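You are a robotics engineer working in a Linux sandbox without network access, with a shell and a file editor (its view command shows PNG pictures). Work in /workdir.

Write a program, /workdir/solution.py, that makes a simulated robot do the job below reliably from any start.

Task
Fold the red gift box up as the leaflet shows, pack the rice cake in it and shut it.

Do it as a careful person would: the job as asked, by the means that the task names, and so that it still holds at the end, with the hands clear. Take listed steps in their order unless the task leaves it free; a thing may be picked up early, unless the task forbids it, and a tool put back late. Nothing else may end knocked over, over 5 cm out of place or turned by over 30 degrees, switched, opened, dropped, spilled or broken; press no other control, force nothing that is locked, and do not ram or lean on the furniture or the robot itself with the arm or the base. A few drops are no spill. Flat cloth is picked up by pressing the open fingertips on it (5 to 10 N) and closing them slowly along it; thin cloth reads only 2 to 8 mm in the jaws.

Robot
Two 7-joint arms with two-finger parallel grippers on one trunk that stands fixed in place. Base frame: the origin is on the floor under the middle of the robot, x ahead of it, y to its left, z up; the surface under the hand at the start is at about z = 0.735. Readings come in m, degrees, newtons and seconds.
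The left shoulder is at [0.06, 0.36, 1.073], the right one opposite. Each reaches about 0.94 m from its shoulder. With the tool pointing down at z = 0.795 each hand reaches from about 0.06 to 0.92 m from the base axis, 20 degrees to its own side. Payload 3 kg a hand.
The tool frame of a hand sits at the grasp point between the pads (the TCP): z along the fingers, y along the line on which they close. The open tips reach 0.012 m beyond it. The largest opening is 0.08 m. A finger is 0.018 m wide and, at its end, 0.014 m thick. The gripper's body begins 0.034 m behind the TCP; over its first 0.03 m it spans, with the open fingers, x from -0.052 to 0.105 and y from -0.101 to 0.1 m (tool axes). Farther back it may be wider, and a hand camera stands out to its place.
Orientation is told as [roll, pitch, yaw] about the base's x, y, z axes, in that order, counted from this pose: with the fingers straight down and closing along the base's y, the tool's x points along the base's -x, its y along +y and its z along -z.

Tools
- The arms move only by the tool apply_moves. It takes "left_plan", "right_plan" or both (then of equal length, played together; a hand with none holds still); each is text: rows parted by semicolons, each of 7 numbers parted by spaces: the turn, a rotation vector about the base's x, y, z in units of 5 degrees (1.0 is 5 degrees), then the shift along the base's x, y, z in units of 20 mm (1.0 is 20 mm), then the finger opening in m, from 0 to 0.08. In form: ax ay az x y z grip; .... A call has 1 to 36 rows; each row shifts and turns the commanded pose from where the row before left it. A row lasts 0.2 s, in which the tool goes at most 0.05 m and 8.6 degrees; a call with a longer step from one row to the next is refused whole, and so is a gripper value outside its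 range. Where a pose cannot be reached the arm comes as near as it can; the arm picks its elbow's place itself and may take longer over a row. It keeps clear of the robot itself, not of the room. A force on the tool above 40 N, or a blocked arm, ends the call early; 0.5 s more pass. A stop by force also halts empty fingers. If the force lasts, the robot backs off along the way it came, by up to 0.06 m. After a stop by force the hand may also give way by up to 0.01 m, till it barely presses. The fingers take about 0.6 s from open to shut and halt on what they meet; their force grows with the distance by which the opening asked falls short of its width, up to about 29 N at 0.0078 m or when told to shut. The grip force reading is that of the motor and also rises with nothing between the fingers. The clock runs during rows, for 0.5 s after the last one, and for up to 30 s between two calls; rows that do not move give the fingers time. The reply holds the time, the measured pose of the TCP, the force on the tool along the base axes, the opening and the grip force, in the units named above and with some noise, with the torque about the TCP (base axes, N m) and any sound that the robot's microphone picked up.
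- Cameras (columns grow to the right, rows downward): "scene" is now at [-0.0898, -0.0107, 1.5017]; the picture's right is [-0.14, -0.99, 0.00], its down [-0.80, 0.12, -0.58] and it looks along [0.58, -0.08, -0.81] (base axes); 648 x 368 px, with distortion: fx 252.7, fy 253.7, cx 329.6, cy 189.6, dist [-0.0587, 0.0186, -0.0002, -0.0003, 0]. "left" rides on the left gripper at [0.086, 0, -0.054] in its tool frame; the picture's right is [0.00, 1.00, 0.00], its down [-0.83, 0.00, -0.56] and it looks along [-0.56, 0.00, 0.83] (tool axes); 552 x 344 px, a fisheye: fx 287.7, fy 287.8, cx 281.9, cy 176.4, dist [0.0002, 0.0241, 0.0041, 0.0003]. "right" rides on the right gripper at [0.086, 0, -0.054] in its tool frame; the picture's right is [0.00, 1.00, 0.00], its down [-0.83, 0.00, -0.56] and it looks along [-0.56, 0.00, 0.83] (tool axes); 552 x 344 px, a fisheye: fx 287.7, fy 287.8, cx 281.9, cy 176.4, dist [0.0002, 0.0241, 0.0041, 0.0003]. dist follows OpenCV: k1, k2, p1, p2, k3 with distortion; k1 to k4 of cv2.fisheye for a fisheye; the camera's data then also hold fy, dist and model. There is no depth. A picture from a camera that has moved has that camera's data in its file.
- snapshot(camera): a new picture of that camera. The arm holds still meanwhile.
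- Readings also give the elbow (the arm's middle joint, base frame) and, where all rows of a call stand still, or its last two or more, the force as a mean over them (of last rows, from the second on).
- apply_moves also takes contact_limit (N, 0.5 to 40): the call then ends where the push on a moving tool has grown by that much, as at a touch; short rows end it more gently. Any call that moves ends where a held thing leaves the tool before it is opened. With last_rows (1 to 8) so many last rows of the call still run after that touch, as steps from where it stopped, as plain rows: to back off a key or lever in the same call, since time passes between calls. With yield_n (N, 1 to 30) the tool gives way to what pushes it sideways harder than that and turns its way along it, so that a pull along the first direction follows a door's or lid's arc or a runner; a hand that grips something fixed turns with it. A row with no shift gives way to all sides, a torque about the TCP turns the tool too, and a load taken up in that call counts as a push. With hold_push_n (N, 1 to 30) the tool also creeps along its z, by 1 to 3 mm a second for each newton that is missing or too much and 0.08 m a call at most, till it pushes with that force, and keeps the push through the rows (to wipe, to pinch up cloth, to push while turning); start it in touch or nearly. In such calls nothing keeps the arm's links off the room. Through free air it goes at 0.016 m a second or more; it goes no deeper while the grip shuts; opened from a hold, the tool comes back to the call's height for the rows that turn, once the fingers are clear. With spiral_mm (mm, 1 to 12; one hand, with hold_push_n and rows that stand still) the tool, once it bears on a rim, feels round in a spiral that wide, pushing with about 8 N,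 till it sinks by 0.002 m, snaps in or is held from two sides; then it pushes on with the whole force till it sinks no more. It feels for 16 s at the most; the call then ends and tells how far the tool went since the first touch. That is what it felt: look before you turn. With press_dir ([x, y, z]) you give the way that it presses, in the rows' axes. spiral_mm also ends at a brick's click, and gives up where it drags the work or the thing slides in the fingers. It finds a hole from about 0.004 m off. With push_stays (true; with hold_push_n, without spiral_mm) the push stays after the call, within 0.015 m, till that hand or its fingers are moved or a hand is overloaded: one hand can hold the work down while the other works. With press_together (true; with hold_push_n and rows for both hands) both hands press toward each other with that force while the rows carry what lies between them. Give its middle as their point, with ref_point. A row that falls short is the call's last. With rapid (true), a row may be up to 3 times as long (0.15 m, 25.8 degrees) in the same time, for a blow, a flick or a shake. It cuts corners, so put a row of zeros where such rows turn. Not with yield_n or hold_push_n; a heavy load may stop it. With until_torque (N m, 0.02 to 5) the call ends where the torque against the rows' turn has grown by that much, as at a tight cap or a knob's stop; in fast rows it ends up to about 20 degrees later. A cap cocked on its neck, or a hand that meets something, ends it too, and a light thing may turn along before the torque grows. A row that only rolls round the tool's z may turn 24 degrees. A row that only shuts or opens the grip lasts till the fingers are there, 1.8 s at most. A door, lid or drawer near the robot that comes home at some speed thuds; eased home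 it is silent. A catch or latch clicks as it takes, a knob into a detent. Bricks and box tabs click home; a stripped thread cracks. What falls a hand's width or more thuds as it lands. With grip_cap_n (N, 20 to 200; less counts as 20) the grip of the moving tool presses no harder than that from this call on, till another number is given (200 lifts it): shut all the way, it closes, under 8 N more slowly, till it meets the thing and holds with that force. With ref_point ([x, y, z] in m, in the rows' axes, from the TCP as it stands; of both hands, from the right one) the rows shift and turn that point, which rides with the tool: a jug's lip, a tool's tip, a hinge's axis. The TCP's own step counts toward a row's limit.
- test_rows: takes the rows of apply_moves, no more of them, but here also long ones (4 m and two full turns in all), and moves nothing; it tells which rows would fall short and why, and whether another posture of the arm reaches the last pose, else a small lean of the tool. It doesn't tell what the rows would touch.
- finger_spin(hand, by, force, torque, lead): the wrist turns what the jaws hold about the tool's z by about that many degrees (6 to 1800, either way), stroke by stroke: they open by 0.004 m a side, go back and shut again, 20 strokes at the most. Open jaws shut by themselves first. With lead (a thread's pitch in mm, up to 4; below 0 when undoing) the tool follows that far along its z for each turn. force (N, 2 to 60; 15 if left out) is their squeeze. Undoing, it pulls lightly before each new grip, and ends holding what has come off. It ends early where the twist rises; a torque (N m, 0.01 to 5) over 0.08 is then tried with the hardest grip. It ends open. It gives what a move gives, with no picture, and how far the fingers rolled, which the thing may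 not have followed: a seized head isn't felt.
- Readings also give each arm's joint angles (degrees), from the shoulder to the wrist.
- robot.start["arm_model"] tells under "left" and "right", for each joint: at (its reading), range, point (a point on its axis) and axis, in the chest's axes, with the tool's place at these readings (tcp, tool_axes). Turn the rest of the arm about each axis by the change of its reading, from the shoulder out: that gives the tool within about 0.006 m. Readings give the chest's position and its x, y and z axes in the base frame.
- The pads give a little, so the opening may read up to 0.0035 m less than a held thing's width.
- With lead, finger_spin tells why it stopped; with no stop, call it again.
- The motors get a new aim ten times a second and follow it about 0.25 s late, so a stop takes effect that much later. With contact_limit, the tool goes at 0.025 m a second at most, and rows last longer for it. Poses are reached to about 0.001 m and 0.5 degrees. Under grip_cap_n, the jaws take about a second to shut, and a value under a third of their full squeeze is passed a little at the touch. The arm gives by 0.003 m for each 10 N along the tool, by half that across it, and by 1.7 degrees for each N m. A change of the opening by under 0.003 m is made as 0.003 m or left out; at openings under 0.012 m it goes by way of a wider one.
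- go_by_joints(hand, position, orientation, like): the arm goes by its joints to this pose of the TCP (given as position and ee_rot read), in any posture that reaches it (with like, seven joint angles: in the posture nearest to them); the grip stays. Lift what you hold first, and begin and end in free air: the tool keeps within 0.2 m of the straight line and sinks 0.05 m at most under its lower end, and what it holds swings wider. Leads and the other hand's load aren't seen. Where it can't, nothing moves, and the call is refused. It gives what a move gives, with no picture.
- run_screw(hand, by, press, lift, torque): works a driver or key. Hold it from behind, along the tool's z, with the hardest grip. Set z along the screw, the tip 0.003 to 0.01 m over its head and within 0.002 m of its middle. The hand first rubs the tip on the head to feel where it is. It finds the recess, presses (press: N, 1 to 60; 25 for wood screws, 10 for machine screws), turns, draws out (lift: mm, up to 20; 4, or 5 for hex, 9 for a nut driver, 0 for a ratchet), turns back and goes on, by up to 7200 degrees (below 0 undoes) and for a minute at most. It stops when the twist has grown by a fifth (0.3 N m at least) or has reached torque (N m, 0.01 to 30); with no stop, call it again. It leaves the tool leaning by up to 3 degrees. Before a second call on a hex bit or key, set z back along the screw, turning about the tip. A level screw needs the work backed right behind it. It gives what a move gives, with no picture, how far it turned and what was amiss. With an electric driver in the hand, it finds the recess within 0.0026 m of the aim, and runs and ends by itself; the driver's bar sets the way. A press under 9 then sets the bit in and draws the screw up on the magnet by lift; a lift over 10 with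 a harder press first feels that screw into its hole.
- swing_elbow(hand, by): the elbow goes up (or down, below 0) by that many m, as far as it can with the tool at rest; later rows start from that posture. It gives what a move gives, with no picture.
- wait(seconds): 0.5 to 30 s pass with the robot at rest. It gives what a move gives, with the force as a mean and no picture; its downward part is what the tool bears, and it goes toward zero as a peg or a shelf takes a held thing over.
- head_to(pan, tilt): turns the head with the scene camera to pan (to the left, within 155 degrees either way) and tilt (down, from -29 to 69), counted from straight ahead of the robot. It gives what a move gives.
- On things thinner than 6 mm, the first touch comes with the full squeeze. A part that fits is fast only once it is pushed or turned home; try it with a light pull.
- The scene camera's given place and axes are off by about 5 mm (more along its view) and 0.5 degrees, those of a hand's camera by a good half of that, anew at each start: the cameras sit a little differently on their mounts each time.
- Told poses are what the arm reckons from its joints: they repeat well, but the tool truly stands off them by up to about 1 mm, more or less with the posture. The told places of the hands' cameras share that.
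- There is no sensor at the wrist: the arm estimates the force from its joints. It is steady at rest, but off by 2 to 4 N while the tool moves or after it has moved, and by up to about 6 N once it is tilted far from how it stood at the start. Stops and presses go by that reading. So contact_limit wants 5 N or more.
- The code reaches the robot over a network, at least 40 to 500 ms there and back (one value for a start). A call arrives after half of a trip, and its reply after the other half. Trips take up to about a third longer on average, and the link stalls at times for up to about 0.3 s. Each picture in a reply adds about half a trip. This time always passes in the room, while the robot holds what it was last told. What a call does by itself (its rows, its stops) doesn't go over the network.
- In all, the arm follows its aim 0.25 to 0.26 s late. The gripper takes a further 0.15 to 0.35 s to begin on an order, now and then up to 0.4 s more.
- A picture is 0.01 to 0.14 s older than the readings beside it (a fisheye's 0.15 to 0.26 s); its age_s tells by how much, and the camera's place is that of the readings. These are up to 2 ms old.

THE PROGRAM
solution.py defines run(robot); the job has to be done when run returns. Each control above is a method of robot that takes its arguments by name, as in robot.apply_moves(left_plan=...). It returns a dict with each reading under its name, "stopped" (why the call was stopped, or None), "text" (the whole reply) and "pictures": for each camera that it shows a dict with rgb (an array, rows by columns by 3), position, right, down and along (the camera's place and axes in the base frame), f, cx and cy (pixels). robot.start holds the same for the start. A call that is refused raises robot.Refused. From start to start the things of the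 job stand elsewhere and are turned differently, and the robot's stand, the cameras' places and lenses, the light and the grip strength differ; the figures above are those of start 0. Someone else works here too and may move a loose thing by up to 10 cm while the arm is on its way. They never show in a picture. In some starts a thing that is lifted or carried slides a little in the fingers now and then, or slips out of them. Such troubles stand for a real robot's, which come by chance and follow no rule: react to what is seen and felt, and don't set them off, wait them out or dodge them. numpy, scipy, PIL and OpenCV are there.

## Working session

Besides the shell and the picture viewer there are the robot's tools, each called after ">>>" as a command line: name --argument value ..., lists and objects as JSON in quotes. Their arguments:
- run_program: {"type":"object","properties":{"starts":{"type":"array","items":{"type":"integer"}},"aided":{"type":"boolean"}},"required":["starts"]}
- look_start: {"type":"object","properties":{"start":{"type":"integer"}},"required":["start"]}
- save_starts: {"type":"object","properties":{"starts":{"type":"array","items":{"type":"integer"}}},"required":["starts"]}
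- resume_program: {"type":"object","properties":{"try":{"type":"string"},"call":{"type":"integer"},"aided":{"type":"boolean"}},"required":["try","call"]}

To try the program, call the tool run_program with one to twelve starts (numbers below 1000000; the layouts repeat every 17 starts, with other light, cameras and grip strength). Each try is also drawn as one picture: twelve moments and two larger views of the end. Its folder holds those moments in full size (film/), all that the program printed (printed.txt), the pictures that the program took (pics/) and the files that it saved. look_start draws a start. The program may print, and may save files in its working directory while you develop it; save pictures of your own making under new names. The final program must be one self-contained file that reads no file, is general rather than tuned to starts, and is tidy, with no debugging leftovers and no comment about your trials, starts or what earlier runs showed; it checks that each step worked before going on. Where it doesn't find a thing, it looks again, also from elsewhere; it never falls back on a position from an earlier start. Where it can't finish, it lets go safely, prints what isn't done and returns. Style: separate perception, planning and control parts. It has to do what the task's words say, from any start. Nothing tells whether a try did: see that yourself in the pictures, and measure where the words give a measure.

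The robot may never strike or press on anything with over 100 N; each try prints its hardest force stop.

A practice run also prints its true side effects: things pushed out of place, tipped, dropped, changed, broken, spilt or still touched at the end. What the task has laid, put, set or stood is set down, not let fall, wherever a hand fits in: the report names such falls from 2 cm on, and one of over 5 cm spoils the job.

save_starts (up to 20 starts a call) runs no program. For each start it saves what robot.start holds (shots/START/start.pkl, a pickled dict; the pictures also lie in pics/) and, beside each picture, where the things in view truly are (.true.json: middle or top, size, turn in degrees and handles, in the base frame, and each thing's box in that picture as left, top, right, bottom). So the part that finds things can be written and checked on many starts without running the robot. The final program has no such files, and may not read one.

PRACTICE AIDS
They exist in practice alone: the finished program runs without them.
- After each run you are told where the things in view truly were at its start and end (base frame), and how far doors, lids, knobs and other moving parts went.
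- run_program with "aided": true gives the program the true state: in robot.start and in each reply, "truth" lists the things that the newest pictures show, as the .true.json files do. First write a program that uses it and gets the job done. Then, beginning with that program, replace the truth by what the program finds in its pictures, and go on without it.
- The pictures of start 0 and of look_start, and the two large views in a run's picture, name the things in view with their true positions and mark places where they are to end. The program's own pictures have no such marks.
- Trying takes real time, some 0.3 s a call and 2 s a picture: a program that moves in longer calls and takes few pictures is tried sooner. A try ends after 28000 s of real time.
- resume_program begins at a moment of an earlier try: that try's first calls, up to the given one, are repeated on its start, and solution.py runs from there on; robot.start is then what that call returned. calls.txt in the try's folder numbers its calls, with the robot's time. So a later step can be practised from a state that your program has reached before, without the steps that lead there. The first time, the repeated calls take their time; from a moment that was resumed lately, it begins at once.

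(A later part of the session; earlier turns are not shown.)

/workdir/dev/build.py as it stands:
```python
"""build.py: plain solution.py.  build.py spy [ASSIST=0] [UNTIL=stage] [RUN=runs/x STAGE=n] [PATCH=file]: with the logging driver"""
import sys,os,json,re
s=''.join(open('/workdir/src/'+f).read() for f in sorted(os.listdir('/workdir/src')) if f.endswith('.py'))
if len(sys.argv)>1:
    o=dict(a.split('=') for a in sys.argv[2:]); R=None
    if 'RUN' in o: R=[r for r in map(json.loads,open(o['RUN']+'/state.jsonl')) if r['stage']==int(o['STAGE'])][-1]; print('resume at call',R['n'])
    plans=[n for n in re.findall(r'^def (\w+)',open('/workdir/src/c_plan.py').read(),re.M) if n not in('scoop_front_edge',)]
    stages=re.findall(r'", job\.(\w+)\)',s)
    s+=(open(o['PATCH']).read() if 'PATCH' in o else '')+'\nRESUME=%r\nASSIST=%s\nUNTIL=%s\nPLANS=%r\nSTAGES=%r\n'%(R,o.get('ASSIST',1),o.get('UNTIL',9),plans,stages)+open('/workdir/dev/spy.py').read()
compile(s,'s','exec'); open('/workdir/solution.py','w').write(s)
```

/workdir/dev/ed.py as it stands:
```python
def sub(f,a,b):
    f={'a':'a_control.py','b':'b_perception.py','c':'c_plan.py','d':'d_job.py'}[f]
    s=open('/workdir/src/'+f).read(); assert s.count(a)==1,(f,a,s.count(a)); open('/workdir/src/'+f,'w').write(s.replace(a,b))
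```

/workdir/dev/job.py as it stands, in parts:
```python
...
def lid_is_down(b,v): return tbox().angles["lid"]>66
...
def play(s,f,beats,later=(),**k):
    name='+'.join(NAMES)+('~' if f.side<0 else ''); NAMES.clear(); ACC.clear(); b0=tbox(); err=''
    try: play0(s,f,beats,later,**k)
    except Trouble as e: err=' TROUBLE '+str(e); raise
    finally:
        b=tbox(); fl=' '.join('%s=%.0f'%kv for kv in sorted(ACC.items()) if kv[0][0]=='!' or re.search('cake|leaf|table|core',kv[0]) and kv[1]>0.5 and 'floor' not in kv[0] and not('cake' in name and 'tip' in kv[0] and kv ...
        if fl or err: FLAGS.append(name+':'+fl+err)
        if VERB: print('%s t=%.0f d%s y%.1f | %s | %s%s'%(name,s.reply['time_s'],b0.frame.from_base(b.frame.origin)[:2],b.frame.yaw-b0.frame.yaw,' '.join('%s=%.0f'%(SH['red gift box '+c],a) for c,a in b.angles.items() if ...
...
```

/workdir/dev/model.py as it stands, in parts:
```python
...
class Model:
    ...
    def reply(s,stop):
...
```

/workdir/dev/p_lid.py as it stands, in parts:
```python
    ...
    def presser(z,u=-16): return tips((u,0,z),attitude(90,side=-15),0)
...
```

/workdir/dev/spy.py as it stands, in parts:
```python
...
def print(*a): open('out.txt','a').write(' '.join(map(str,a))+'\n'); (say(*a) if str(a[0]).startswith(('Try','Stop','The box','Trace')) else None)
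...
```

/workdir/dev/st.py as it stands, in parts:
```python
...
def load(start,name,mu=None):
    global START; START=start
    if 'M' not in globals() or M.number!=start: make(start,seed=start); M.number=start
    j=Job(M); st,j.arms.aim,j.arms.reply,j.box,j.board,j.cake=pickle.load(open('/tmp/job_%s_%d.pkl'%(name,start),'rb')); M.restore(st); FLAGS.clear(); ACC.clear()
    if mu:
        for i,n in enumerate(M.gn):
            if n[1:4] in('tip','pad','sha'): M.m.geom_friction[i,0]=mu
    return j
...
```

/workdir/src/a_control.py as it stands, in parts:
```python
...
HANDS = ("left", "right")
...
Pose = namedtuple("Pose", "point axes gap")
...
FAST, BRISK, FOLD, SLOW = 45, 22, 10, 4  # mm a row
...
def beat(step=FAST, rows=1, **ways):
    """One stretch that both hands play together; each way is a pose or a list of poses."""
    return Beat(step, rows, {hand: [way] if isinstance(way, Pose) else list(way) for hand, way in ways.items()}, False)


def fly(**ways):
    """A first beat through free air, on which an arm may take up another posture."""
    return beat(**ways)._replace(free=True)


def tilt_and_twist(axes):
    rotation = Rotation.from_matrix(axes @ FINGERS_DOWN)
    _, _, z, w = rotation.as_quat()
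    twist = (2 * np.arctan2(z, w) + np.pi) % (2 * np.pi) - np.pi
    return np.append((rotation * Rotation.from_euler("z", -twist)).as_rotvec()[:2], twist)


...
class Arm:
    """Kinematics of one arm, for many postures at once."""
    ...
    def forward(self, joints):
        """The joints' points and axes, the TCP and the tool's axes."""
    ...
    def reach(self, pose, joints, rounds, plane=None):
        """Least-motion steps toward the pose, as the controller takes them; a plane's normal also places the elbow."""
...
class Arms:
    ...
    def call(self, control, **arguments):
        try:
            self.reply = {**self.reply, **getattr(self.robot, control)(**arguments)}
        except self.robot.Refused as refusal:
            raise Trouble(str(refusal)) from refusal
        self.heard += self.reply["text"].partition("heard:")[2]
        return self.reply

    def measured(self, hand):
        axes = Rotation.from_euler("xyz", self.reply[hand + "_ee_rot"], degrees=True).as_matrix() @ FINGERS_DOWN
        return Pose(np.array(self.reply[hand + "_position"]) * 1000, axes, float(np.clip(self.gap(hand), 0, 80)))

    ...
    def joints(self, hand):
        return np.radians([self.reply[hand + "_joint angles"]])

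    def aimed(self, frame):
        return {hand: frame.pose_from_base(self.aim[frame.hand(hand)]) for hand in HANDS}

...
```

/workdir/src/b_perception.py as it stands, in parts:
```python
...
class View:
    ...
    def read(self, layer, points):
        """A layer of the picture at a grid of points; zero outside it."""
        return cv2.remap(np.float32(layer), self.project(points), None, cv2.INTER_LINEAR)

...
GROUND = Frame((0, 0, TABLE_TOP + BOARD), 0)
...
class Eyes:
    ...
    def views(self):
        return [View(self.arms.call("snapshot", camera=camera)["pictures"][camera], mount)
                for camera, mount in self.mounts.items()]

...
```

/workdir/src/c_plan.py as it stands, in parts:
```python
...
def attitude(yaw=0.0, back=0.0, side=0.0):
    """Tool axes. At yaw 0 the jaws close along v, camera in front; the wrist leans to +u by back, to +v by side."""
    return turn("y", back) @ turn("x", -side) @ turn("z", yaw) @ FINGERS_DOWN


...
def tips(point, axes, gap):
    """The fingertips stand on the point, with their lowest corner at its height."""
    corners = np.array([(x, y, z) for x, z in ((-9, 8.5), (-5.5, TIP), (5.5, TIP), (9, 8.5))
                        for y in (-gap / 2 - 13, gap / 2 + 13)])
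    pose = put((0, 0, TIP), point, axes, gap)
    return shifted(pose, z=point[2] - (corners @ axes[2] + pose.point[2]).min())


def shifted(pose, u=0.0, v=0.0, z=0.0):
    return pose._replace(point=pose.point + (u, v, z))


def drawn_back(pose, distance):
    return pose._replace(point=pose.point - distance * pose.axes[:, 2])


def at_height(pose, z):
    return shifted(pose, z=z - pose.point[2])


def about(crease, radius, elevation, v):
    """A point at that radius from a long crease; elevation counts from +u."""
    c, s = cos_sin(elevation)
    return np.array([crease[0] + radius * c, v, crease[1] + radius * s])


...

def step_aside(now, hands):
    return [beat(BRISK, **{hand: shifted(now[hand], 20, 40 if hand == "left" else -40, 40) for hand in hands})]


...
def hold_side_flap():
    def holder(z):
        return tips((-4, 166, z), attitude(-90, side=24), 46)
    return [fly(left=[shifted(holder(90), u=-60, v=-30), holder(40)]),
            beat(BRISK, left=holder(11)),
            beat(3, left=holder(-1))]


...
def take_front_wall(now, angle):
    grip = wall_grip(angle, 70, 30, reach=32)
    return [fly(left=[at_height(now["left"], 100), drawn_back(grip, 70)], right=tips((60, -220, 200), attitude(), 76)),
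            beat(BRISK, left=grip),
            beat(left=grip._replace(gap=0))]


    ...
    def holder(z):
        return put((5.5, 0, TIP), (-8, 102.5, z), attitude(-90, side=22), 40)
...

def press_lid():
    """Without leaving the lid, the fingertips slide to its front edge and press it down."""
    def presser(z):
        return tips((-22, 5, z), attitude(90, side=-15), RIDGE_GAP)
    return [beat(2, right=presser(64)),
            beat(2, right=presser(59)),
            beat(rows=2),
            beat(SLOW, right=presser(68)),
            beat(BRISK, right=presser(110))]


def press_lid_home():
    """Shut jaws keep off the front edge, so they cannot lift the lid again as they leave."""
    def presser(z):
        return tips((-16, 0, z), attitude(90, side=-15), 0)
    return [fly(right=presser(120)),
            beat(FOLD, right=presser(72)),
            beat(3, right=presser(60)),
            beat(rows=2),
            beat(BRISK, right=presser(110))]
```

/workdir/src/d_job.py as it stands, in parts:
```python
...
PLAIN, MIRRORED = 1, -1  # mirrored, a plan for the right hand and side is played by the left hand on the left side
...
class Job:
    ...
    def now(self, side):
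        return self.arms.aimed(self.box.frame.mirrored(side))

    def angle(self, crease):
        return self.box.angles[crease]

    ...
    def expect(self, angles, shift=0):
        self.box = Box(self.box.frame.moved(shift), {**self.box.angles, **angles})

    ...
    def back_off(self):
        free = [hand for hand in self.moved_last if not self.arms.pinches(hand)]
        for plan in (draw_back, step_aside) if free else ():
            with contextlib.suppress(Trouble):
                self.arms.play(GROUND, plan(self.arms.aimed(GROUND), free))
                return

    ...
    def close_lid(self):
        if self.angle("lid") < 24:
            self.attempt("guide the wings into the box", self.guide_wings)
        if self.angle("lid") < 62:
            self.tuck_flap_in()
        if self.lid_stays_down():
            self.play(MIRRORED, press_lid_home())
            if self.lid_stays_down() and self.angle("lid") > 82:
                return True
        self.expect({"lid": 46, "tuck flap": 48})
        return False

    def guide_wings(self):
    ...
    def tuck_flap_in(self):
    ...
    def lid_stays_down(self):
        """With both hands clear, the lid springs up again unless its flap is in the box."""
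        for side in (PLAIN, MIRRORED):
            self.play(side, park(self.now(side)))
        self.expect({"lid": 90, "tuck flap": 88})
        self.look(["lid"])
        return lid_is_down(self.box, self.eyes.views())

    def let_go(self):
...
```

```bash
cd /workdir; export OMP_NUM_THREADS=1 OPENBLAS_NUM_THREADS=1; cat > dev/q2.py <<'EOF'
"""largest elbow fold (j4) along the logged rows, by plan"""
import sys,json,glob,pickle,re,collections
exec(open('/workdir/src/a_control.py').read())
start=pickle.load(open('/workdir/shots/0/start.pkl','rb')); A={h:Arm(start,h) for h in HANDS}
print(np.degrees(A['left'].limits).round())
best=collections.defaultdict(list)
for run in sys.argv[1:]:
    names={}
    for l in open(run+'/out.txt'):
        m=re.match(r'(\d+) (\S*) t=',l)
        if m: names[int(m.group(1))]=m.group(2)
    R=None
    for r in map(json.loads,open(run+'/log.jsonl')):
        if r['call']=='apply_moves' and R:
            name=names[min(k for k in names if k>=r['n'])] if max(names)>=r['n'] else '?'
            for h in HANDS:
                if h+'_plan' not in r['args']: continue
                q=np.radians([R[h+'_joint angles']]); _,_,p,ax=A[h].forward(q); p,ax=p[0],ax[0]; m=(0,0)
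                for i,row in enumerate(r['args'][h+'_plan'].split(';')):
                    x=np.array(row.split(),float); p=p+x[3:6]*20; ax=Rotation.from_rotvec(x[:3]*5,degrees=True).as_matrix()@ax
                    if i%2==0: q,e=A[h].reach(Pose(p,ax,0),q,2); m=max(m,(np.degrees(q[0,3]),i))
                best[name,h].append((round(m[0]),m[1],run[-3:]))
        if 'left_joint angles' in r: R=r
for k,v in sorted(best.items(),key=lambda kv:-max(kv[1])[0])[:14]: print(k,sorted(v)[::-1][:5])
EOF
timeout 560 python3 dev/q2.py runs/065_start3* runs/053_start20[46] runs/053_start21[038]
```

```text
[[-164.  -99. -164.    6. -164.  -33. -209.]
 [ 164.   99.  164.  174.  164.  179.  119.]]
('take_front_wall', 'left') [(176, 2, '308'), (176, 2, '308'), (166, 4, '308'), (166, 4, '206'), (157, 2, '218')]
('draw_back', 'left') [(175, 2, '308'), (175, 2, '308'), (175, 2, '308'), (175, 2, '308')]
('step_aside', 'left') [(174, 2, '308'), (174, 2, '308'), (174, 2, '308')]
('', 'left') [(174, 0, '308')]
('hold_side_flap', 'left') [(166, 4, '308'), (165, 4, '206'), (160, 4, '218'), (154, 4, '321'), (154, 4, '307')]
('fold_ear', 'right') [(166, 10, '204'), (165, 8, '321'), (164, 8, '218'), (163, 8, '206'), (162, 10, '311')]
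('take_front_wall', 'right') [(165, 6, '204'), (163, 6, '308'), (163, 4, '308'), (163, 4, '308'), (162, 6, '321')]
('raise_side', 'right') [(164, 0, '321'), (163, 0, '309'), (163, 0, '218'), (162, 0, '206'), (161, 0, '210')]
('fold_back_wall+fold_back_wall', 'right') [(163, 30, '310'), (163, 30, '204'), (162, 30, '309'), (161, 30, '316'), (160, 30, '321')]
('leave_side', 'right') [(163, 4, '321'), (161, 4, '309'), (160, 6, '206'), (160, 4, '309'), (159, 8, '218')]
('carry', 'right') [(162, 0, '204'), (161, 0, '206'), (159, 0, '321'), (159, 0, '218'), (158, 0, '316')]
('roll_side', 'right') [(162, 28, '321'), (159, 28, '309'), (159, 28, '309'), (159, 24, '218'), (159, 22, '206')]
('park', 'right') [(161, 0, '321'), (158, 2, '218'), (158, 2, '218'), (158, 2, '213'), (158, 2, '206')]
('clamp_side', 'right') [(161, 20, '321'), (161, 20, '218'), (159, 20, '206'), (158, 22, '312'), (157, 20, '311')]
```

```bash
cd /workdir; export OMP_NUM_THREADS=1 OPENBLAS_NUM_THREADS=1; cat > /tmp/e3.py <<'EOF'
exec(open('/workdir/dev/ed.py').read())
sub('c', '''def about(crease,''', '''def upright(pose):
    return pose._replace(axes=attitude(np.degrees(tilt_and_twist(pose.axes)[2])))


def about(crease,''')
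sub('c', '''    return [fly(left=[at_height(now["left"], 100), drawn_back(grip, 70)], right=tips((60, -220, 200), attitude(), 76)),
''', '''    return [fly(left=[upright(at_height(now["left"], 100)), drawn_back(grip, 70)],
                right=tips((60, -220, 200), attitude(), 76)),
''')
sub('c', '''[shifted(holder(90), u=-60, v=-30), holder(40)]''', '''[tips((-64, 136, 90), attitude(-90, side=10), 46), holder(40)]''')
sub('c', '''            beat(2, right=presser(59)),
            beat(rows=2),
            beat(SLOW, right=presser(68)),
''', '''            beat(2, right=presser(59)),
            beat(rows=SETTLING_ROWS),
            beat(2, right=presser(67)),
''')
sub('c', '''            beat(3, right=presser(60)),
            beat(rows=2),
''', '''            beat(3, right=presser(59)),
            beat(rows=SETTLING_ROWS),
            beat(2, right=presser(67)),
''')
sub('c', '''def press_lid():''', '''SETTLING_ROWS = 9  # after a shorter press the lid springs part of the way back


def press_lid():''')
sub('d', '''            self.tuck_flap_in()
        if self.lid_stays_down():
            self.play(MIRRORED, press_lid_home())
            if self.lid_stays_down() and self.angle("lid") > 82:
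                return True
        self.expect({"lid": 46, "tuck flap": 48})
        return False
''', '''            self.tuck_flap_in()
        if not self.lid_stays_down():
            return False
        self.play(MIRRORED, press_lid_home())
        return self.lid_stays_down() and self.angle("lid") > 85.5
''')
sub('d', '''        return lid_is_down(self.box, self.eyes.views())
''', '''        down = lid_is_down(self.box, self.eyes.views())
        if not down:
            self.expect({"lid": 46, "tuck flap": 48})
        return down
''')
EOF
python3 /tmp/e3.py; python3 dev/wrap.py; python3 dev/build.py; (NOISE=1 python3 dev/job.py 2 14 2>&1 | tail -30) & (NOISE=1 python3 dev/job.py 7 16 2>&1 | tail -30); wait
cat > dev/p_esc.py <<'EOF'
def _esc(s):
    a=s.arms; a.aim={h:a.measured(h) for h in HANDS}
    def show(t): print(t,a.reply['left_position'],a.reply['left_ee_rot'],a.reply['left_joint angles'],SPY.notes)
    show('start')
    for name,pose in (('turn',upright(a.aimed(GROUND)['left'])),):
        try: a.play(GROUND,[beat(left=shifted(pose,z=10))]); show(name)
        except Trouble as e: show(name+' failed')
Job.make_room=_esc
EOF
python3 dev/build.py spy ASSIST=0 UNTIL=0 PATCH=dev/p_esc.py
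```

```text
The box is folded, packed and shut.
== 7 t=353 [551. -37.] F=87 B=88 Lid=93 T=86 []
The box is folded, packed and shut.
== 16 t=331 [ 463. -160.] F=87 B=88 Lid=93 T=86 ['fold_ear:!Lblack/Rbody=10', 'lift_cake:Ltip+/core=15 Ltip-/core=15']
The box is folded, packed and shut.
== 2 t=328 [ 444. -164.] F=87 B=88 Lid=93 T=86 []
The box is folded, packed and shut.
== 14 t=331 [ 438. -155.] F=87 B=88 Lid=92 T=86 ['lay_cake:B/cake=2', 'set_lid~:B/cake=2', 'fold_wing:B/cake=1', 'take_wings+wings_in+crease_lid:B/cake=1']
```

>>> resume_program --try "065_start308" --call 40 --aided true

```text
start 308: the program ran to its end; ended at 70 s after 1 calls; force stops 0; side effects: none; picture: runs/075_start308/film.png
truly, at the start (base frame, m): red gift box middle [0.37, -0.021, 0.745], turned -90.0 degrees; rice cake middle [0.546, 0.253, 0.765], turned -139.0 degrees; red gift box inside top [0.374, -0.021, 0.747], turned -90.0 degrees; red gift box right lid wing middle [0.52, -0.128, 0.745], turned to 0.0 degrees (shut 90.0, open 0.0); red gift box right back ear middle [0.445, -0.135, 0.745], turned to 0.0 degrees (shut 90.0, open 0.0); red gift box lid middle [0.521, -0.02, 0.745], turned to -0.0 degrees (shut 90.0, open 0.0); gift box leaflet middle [0.734, -0.019, 0.877], turned -90.0 degrees; red gift box tuck flap middle [0.591, -0.02, 0.745], turned to -0.0 degrees (shut 90.0, open 0.0); gift box work board middle [0.555, -0.02, 0.739], turned -90.0 degrees; red gift box back wall middle [0.446, -0.02, 0.745], turned to -0.0 degrees (shut 90.0, open 0.0); red gift box right outer wall middle [0.37, -0.149, 0.745], turned to 0.0 degrees (shut 90.0, open 0.0); red gift box right wall top middle [0.371, -0.181, 0.745], turned to -0.0 degrees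 (shut 90.0, open 0.0); red gift box right inner wall middle [0.371, -0.213, 0.745], turned to -0.0 degrees (shut 90.0, open 0.0); red gift box left lid wing middle [0.52, 0.088, 0.745], turned to 0.0 degrees (shut 90.0, open 0.0); red gift box left inner wall middle [0.369, 0.172, 0.745], turned to -0.0 degrees (shut 90.0, open 0.0); red gift box left back ear middle [0.444, 0.095, 0.745], turned to 0.0 degrees (shut 90.0, open 0.0)
truly, at the end (base frame, m): red gift box middle [0.322, -0.016, 0.745], turned -95.0 degrees; rice cake middle [0.546, 0.253, 0.765], turned -139.0 degrees; red gift box inside top [0.326, -0.016, 0.747], turned -95.0 degrees; red gift box left front ear middle [0.273, 0.104, 0.771], turned to 0.0 degrees (shut 90.0, open 0.0); red gift box left wall top middle [0.335, 0.145, 0.746], turned to -0.2 degrees (shut 90.0, open 0.0); red gift box left outer wall middle [0.332, 0.112, 0.746], turned to 0.0 degrees (shut 90.0, open 0.0); red gift box left inner wall middle [0.337, 0.177, 0.745], turned to 0.2 degrees (shut 90.0, open 0.0); red gift box left back ear middle [0.391, 0.094, 0.77], turned to 0.2 degrees (shut 90.0, open 0.0); red gift box tuck flap middle [0.45, -0.026, 0.9], turned to 1.5 degrees (shut 90.0, open 0.0); red gift box left lid wing middle [0.426, 0.085, 0.836], turned to 0.0 degrees (shut 90.0, open 0.0); red gift box right lid wing middle [0.409, -0.131, 0.836], turned to 0.0 degrees (shut 90.0, open 0.0); red gift box lid middle [0.418, -0.023, 0.837], turned to 1.5 degrees (shut 90.0, open 0.0); red gift box front wall middle [0.263, -0.011, 0.772], turned to 64.2 degrees (shut 90.0, open 0.0); red gift box back wall middle [0.383, -0.021, 0.771], turned to 60.9 degrees (shut 90.0, open 0.0); red gift box right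 back ear middle [0.373, -0.135, 0.77], turned to -0.0 degrees (shut 90.0, open 0.0); red gift box right outer wall middle [0.312, -0.143, 0.745], turned to 0.0 degrees (shut 90.0, open 0.0)
truly, parts that move: red gift box right lid wing turns from 90 (shut) to 0 (open) degrees: 0 at the start, 0 to 0 on the way, 0 at the end; red gift box right back ear turns from 90 (shut) to 0 (open) degrees: 0 at the start, -0.1 to 0 on the way, -0 at the end; red gift box lid turns from 90 (shut) to 0 (open) degrees: -0 at the start, -0 to 4.2 on the way, 1.5 at the end; red gift box tuck flap turns from 90 (shut) to 0 (open) degrees: -0 at the start, -0 to 2.1 on the way, 1.5 at the end; red gift box back wall turns from 90 (shut) to 0 (open) degrees: -0 at the start, -0 to 97.5 on the way, 60.9 at the end; red gift box right outer wall turns from 90 (shut) to 0 (open) degrees: 0 at the start, 0 to 0.9 on the way, 0 at the end; red gift box right wall top turns from 90 (shut) to 0 (open) degrees: -0 at the start, -0 to 0.2 on the way, 0.2 at the end; red gift box right inner wall turns from 90 (shut) to 0 (open) degrees: -0 at the start, -0 to -0 on the way, 0 at the end
The box is folded, packed and shut.
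```

```bash
cd /workdir; cut -c1-420 runs/075_start308/out.txt
cat > dev/p_esc.py <<'EOF'
def _esc(s):
    a=s.arms; a.aim={h:a.measured(h) for h in HANDS}
    def show(t): print(t,a.reply['left_position'],a.reply['left_ee_rot'],a.reply['left_joint angles'],SPY.notes)
    pose=upright(shifted(a.aim['left'],z=40))
    angles = Rotation.from_matrix(pose.axes @ FINGERS_DOWN).as_euler("xyz", degrees=True)
    try: a.call("go_by_joints", hand='left', position=list(pose.point / 1000), orientation=list(angles), like=list(np.degrees(a.joints('left')[0]))); show('gbj')
    except Trouble as e: show('gbj failed '+str(e))
    try: a.call("swing_elbow", hand='left', by=-0.04); show('swing')
    except Trouble as e: show('swing failed '+str(e))
Job.make_room=_esc
EOF
python3 dev/build.py spy ASSIST=0 UNTIL=0 PATCH=dev/p_esc.py
```

```text
start [0.3131, 0.1342, 0.8423] [5.2, -19.0, -93.4] [-57.8, 12.7, 82.1, 173.7, -25.8, -7.8, -43.7] []
1  t=70 d[322. -16.] y-5 t0 | F=64 B=61 | l[-1. -2. -4.] g30.2/0 r[-1.  0.  3.] g75.6/0 
turn [0.3131, 0.1335, 0.8526] [0.2, 0.1, -92.4] [-78.7, 12.5, 112.2, 165.6, -32.4, 22.3, -28.0] []
The box is folded, packed and shut.
```

```bash
cd /workdir; export OMP_NUM_THREADS=1 OPENBLAS_NUM_THREADS=1; cat > /tmp/e4.py <<'EOF'
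exec(open('/workdir/dev/ed.py').read())
sub('c', '''def step_aside(now, hands):
    return [beat(BRISK, **{hand: shifted(now[hand], 20, 40 if hand == "left" else -40, 40) for hand in hands})]
''', '''def stand_up(now, hands):
    """For a hand that cannot draw back, because its wrist leans toward the robot."""
    return [beat(BRISK, **{hand: upright(shifted(now[hand], z=30)) for hand in hands})]
''')
sub('d', '(draw_back, step_aside)', '(draw_back, stand_up)')
EOF
python3 /tmp/e4.py; grep -n "CAKE_GAP\b" src/*.py | head -3; sed -n '/^CAKE_GAP\|^CAKE_GRIP/,/^def set_cake_down/p' src/c_plan.py; grep "lift_cake" runs/065_start3*/out.txt | cut -c1-120
```

```text
src/c_plan.py:433:CAKE_GAP = 34.2  # asking for this gap gives a grip that holds the cake without denting it
src/c_plan.py:454:    return [beat(left=cake_jaws(CAKE_GRIP_HEIGHT, CAKE_GAP)), beat(rows=3), beat(FOLD, left=cake_jaws(26, CAKE_GAP))]
src/c_plan.py:458:    return [beat(30, left=[at_height(now["left"], 70), cake_jaws(70, CAKE_GAP)]),
CAKE_GAP = 34.2  # asking for this gap gives a grip that holds the cake without denting it


def cake_frame(cake):
    """At the middle of the cake with v along it, whichever way round suits the left wrist."""
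    return Frame(cake.centre, (cake.yaw + 165) % 180 - 75)


def cake_jaws(z, gap):
    return Pose(np.array([0.0, 0.0, z]), attitude(-90), gap)


def over_cake(now, z):
    return [fly(left=[at_height(now["left"], max(now["left"].point[2], z)), cake_jaws(z, 72)])]


def astride_cake():
    return [beat(SLOW + 1, left=cake_jaws(CAKE_GRIP_HEIGHT, 72))]


def lift_cake():
    return [beat(left=cake_jaws(CAKE_GRIP_HEIGHT, CAKE_GAP)), beat(rows=3), beat(FOLD, left=cake_jaws(26, CAKE_GAP))]


def set_cake_down(now):
runs/065_start307/out.txt:149 lift_cake t=314  | l[-1.  0. -4.] g33.8/7 r[0. 1. 0.] g40.3/0 STOP stopped in row 3 (left 
runs/065_start309/out.txt:156 lift_cake t=310  | l[ 1. -0. -4.] g35.7/8 r[-1. -0. -1.] g40.4/0 
runs/065_start310/out.txt:147 lift_cake t=330  | l[-2. -0. -4.] g36.0/9 r[-0. -1. -1.] g40.6/0 
runs/065_start311/out.txt:148 lift_cake t=279  | l[-0.  0. -1.] g36.3/8 r[0. 3. 1.] g40.5/0 
runs/065_start312/out.txt:149 lift_cake t=268  | l[ 1.  1. -3.] g35.7/10 r[-2. -2. -1.] g40.3/0 
runs/065_start313/out.txt:28 lift_cake t=27  | l[-1. -0. -1.] g36.5/8 r[-2.  0. -1.] g76.0/0 
runs/065_start313/out.txt:173 lift_cake t=296  | l[-0. -0. -2.] g36.5/8 r[-1.  0. -0.] g40.3/0 
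runs/065_start314/out.txt:150 lift_cake t=276  | l[-2.  1. -3.] g35.8/8 r[ 0.  1. -2.] g40.3/0 
runs/065_start315/out.txt:155 lift_cake t=300  | l[ 1. -0. -2.] g36.0/8 r[ 0.  0. -2.] g40.5/0 
runs/065_start316/out.txt:27 lift_cake t=30  | l[ 0. -0. -2.] g35.9/8 r[ 1.  0. -1.] g75.9/0 
runs/065_start316/out.txt:167 lift_cake t=291  | l[ 1.  0. -4.] g35.9/8 r[ 0. -0. -1.] g40.5/0 
runs/065_start317/out.txt:150 lift_cake t=266  | l[-0. -0. -2.] g36.7/8 r[ 0. -0. -2.] g40.5/0 
runs/065_start321/out.txt:148 lift_cake t=263  | l[-2. -0. -2.] g36.4/8 r[-1.  0.  3.] g39.5/0 
```

```bash
cd /workdir; cat dev/t.sh; cat dev/g7.py; for d in runs/05[5-9]_* runs/06[0-4]_*; do echo "== $d $(tail -n 3 $d/solution.py | cut -c1-330)"; cat $d/printed.txt | cut -c1-700 | head -8; done
```

```text
t () 
{ 
    ( echo "ORDER='''$1'''";
    cat dev/g7.py ) > solution.py
}
import numpy as np,os
from scipy.spatial.transform import Rotation
def run(robot):
    out=[]; S=dict(robot.start)
    def rd(r): out.append('%.1f/%.1f%s'%(r['left_finger_gap']*1000,r['left_grip_force'],'!' if r['stopped'] else '')); return r
    Y=Rotation.from_euler('xyz',S['left_ee_rot'],degrees=True).apply([0,1,0]); X=np.cross(Y,[0,0,-1])
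    def row(g,y=0,z=0,yaw=0,x=0): return '0 0 %g %g %g %g %g'%(yaw/5,*((Y*y+X*x)/20+[0,0,z/20]),g/1000)
    def go(*rs,**k):
        r=robot.apply_moves(left_plan=';'.join(x if isinstance(x,str) else row(x) for x in rs),**k); S.update(r); return r
    def grip(name,*rs,n=2,**k):
        out.append('| '+name); rd(go(*rs,**k))
        for i in range(n): r=rd(robot.wait(seconds=0.5))
        g=r['left_finger_gap']*1000
        if r['left_grip_force']<0.5*(42.5-g)-1: raise StopIteration
    def watch(n=14):
        import cv2
        t0=S['time_s']
        ims=[np.float32(robot.snapshot(camera='left')['pictures']['left']['rgb'][305:340]).mean(2,dtype=np.float32) for i in range(n)]
        r=robot.wait(seconds=0.5); ref=np.float32(robot.snapshot(camera='left')['pictures']['left']['rgb'][305:340]).mean(2,dtype=np.float32)
        for im in ims:
            sh=[]
            for x0 in (130,340):
                q=cv2.matchTemplate(im[:,x0-50:x0+150],ref[:,x0:x0+100],cv2.TM_CCOEFF_NORMED)[0]; k=q[1:-1].argmax()+1
                sh.append(k-50+(q[k+1]-q[k-1])/(4*q[k]-2*q[k+1]-2*q[k-1]))
            out.append('%.1f'%(r['left_finger_gap']*1000+(sh[1]-sh[0])/3.4))
        out.append('(%.1fs)'%(r['time_s']-t0-1.05))
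        return rd(r)
    try: exec(ORDER,{**globals(),**locals()})
    except StopIteration: pass
    go(72); print('X',*out)
== runs/055_start219         rd(rows(*b)); r=rd(robot.wait(seconds=0.8))
        if r['left_finger_gap']<0.037 and r['left_grip_force']<3.5: break
    print('X',*out)
X | [65.5]>[34.2] 29.1/15.9! 30.3/18.9 | [68]>[34.2] 34.5/3.1 34.3/2.3
== runs/056_start219     try: exec(ORDER,{**globals(),**locals()})
    except StopIteration: pass
    go(72); print('X',*out)
X | off 34.7/10.2 34.5/2.5 34.3/2.4
== runs/057_start219     try: exec(ORDER,{**globals(),**locals()})
    except StopIteration: pass
    go(72); print('X',*out)
X | 42 40.6/3.1! 40.5/3.0 40.5/2.8 | 41 41.1/2.3 41.1/2.0 41.1/2.2 | 40 38.9/3.5! 39.3/4.0 39.3/4.0 | 39.3 33.7/13.9! 38.9/1.8 38.8/1.2 | 38.6 32.6/13.0! 38.6/1.6 38.8/0.9 | 38 38.2/1.9 38.2/1.0 38.2/1.8 | 37.3 31.8/14.6! 36.9/2.1 36.7/1.6
== runs/058_start116     for g in (42,41,40.5,40,34.2,34.2):
        out.append('| %g'%g); rd(go(g)); rd(robot.wait(seconds=0.5)); rd(robot.wait(seconds=0.5)); go(60)
    print('X',*out)
X | 42 35.5/10.2! 41.8/27.3 42.1/1.6 | 41 34.7/10.3! 35.9/13.1 41.3/1.9 | 40.5 34.2/10.6! 40.7/1.2 39.8/4.9 | 40 39.2/2.7! 39.1/1.8 39.1/1.6 | 34.2 29.8/15.1! 34.7/1.8 34.7/2.2 | 34.2 32.6/3.8! 32.5/3.9 32.5/4.1
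== runs/058_start214     for g in (42,41,40.5,40,34.2,34.2):
        out.append('| %g'%g); rd(go(g)); rd(robot.wait(seconds=0.5)); rd(robot.wait(seconds=0.5)); go(60)
    print('X',*out)
X | 42 41.3/2.2! 41.3/1.9 41.3/1.6 | 41 34.3/12.7! 40.9/1.1 40.9/0.5 | 40.5 39.5/1.7! 39.5/1.8 39.5/1.6 | 40 39.9/1.3! 40.3/2.1 39.9/1.5 | 34.2 33.9/9.6! 33.9/9.3 33.9/8.9 | 34.2 33.9/9.7! 33.9/9.4 33.9/9.3
== runs/058_start219     for g in (42,41,40.5,40,34.2,34.2):
        out.append('| %g'%g); rd(go(g)); rd(robot.wait(seconds=0.5)); rd(robot.wait(seconds=0.5)); go(60)
    print('X',*out)
X | 42 41.5/2.1! 41.5/2.1 41.5/1.7 | 41 41.1/2.0 41.1/1.7 41.1/1.9 | 40.5 41.0/2.2 40.8/2.9 40.8/2.3 | 40 34.2/13.4! 39.4/1.9 40.3/1.3 | 34.2 29.4/16.6! 34.3/2.5 34.5/2.1 | 34.2 33.7/2.8! 33.7/3.1 33.7/3.1
== runs/059_start210     try: exec(ORDER,{**globals(),**locals()})
    except StopIteration: pass
    go(72); print('X',*out)
X | 42 36.0/8.7! 42.4/0.5 42.4/2.0 | 41 39.6/3.0! 39.6/2.9 39.6/2.9 | 40.5 39.6/2.5! 39.6/3.0 39.6/2.3 | 40 40.8/2.5 40.4/1.9 40.4/2.0 | 39.3 38.0/4.2! 38.0/4.4 38.0/4.4 | 38.6 38.0/4.5! 38.0/4.8 37.6/4.5 | 38 39.2/3.5 39.2/3.6 39.2/3.4 | 37.3 36.4/6.9! 36.4/7.3 36.4/7.5 | 36.6 37.2/4.9 37.2/5.0 37.2/4.8 | 36 35.2/21.1 37.2/2.5 36.0/3.0 | 35 31.2/14.6! 35.2/2.2 35.2/0.5
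== runs/060_start210     try: exec(ORDER,{**globals(),**locals()})
    except StopIteration: pass
    go(72); print('X',*out)
X 
42 36.0/9.4! dt1.4 37.5 37.4 37.2 40.0 42.1 42.1 42.2 42.3 42.5 42.6 42.5 42.4 42.4 42.4 (1.4s) 42.4/1.5 
41.5 41.2/2.4 dt1.3 41.3 41.0 40.9 40.8 40.8 40.8 40.8 40.8 40.8 40.8 40.8 40.8 40.8 40.8 (1.4s) 40.8/1.7 
41 41.6/2.0 dt1.3 41.3 41.2 41.2 41.2 41.2 41.2 41.2 41.2 41.2 41.2 41.2 41.2 41.2 41.2 (1.3s) 41.2/1.7 
42 40.8/2.3! dt1.3 41.1 41.0 40.9 40.9 40.8 40.8 40.8 40.8 40.8 40.8 40.8 40.8 40.8 40.8 (1.3s) 40.8/2.1 
40.5 39.2/3.3! dt1.5 39.4 39.3 39.2 39.2 39.2 39.2 39.2 39.2 39.2 39.2 39.2 39.2 39.2 39.2 (1.3s) 39.2/3.2 
41 41.6/2.3 dt1.3 41.6 41.5 41.5 41.6 41.5 41.6 41.6 41.6 41.6 41.6 41.6 41.6 41.5 41.6 (1.3s) 41.6/2.1 
34.2 35.6/10.5 dt1.3 36.2 35.9 35.7 35.6 35.5 35.5 35.4 35.5 35.7 35.8 35.9 36.0 36.0 36.0 (1.3s) 36.0/6.8 
== runs/061_start219     try: exec(ORDER,{**globals(),**locals()})
    except StopIteration: pass
    go(72); print('X',*out)
X | 45 31.5/22.4! 34.8/5.6 35.0/1.6
== runs/062_start219     try: exec(ORDER,{**globals(),**locals()})
    except StopIteration: pass
    go(72); print('X',*out)
X | 31 29.6/3.1! 31.5/2.7 31.5/2.9 31.5/2.4
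== runs/063_start219     try: exec(ORDER,{**globals(),**locals()})
    except StopIteration: pass
    go(72); print('X',*out)
X | 0.1 34.8/0.8! stopped in row 4 (left hand): 
== runs/064_start219     try: exec(ORDER,{**globals(),**locals()})
    except StopIteration: pass
    go(72); print('X',*out)
X 34.0/0.0 F-1 34.2/0.2 F1 34.2/0.7 F4 34.2/0.5 F3 34.3/1.4 F5 34.3/1.7 F12 34.3/1.2 F14 34.3/1.0 F19 34.2/0.3 F22 | 34.2/0.4 F21 34.2/0.5 F21 34.0/0.0 F-0 34.0/0.1 F-0 [([0.509, 0.113, 0.761], 2)]
```

```bash
cd /workdir; for d in runs/04[7-9]_* runs/05[0-2]_*; do echo "== $d $(grep -m1 -o "ORDER=.*" $d/solution.py | cut -c1-260)"; cat $d/printed.txt | cut -c1-420 | head -9; done | head -120
```

```text
== runs/047_start103 
== runs/047_start116 
== runs/047_start14 
== runs/047_start31 
== runs/048_start14 ORDER='80 mov 54 ramp2 35.5'.split()
X | 80 33.4/10.6!@20.6 33.4/10.7@21.7 33.4/10.1@23.4 | mov 33.6/8.6!@27.1 33.6/8.9@28.3 33.6/8.9@30.0 | 54 35.0/2.5!@33.3 31.7/3.7@34.5 34.4/2.2@36.2
== runs/049_start14 ORDER='''[('air',[72,(72,6)],dn(46)),('air',[72],[46]),('38.4',[72,(72,6)],dn(38.4)),('ramp',[(72,6)],dn(62,52,43,38.6,34.2)),('mov',[72,(72,6)],dn(34.2))]'''
X | air 72.0/0.0@18.7 46.0/0.1@20.1 46.0 46.0 46.0 46.0 46.0 46.0/0.1@22.7 | air 72.0/0.0@24.2 46.0/0.0@25.7 46.0 46.0 46.0 46.0 46.0 46.0/0.0@28.4 | 38.4 72.0/0.0@30.2 36.9/2.3!@31.5 36.9 37.7 37.6 37.6 37.6 37.6/4.9@34.0 | ramp 71.6/0.2@35.7 35.5/9.6@37.4 35.4 35.3 35.3 35.3 35.3 35.3/9.2@40.0 | mov 72.4/0.1@42.2 34.8/11.5@43.6 34.8 32.2 29.0 34.2 34.5 34.4/1.3@46.5
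== runs/050_start14 ORDER='''[('ramp',U,dn(62,52,43,38.6,34.2))]*3+[('slow',U,dn(60,48,44.5,41,37.6,34.2))]*2+[('two',U,dn(58,44,34.2))]*2'''
X | ramp 35.5/9.3@20.4 35.5/8.9@21.6 35.5/9.2@23.3 | ramp 35.7/8.4@26.9 35.7/8.4@28.1 35.7/8.3@29.7 | ramp 35.5/10.2@33.7 35.3/9.0@34.9 35.3/8.5@36.6 | slow 35.0/1.7!@41.4 28.1/14.6@42.6 34.6/0.1@44.3
== runs/051_start116 ORDER='''[('ramp',U,dn(62,52,43,38.6,34.2))]*3+[('slow',U,dn(60,48,44.5,41,37.6,34.2))]*2+[('two',U,dn(58,44,34.2))]*2'''
X | ramp 34.6/9.5@21.0 34.8/3.1@22.4 34.6/2.2@24.3
== runs/052_start116 ORDER='''[('back',[48,(48,6)],dn(31,34.2,34.2))]*3+[('44',[72,45],[34.2])]*2'''
X | back 35.5/5.9@21.5 35.0/4.7@22.9 35.0/4.4@24.8 | back 32.8/24.5@28.4 34.7/3.0@29.8 34.7/2.4@31.7
```

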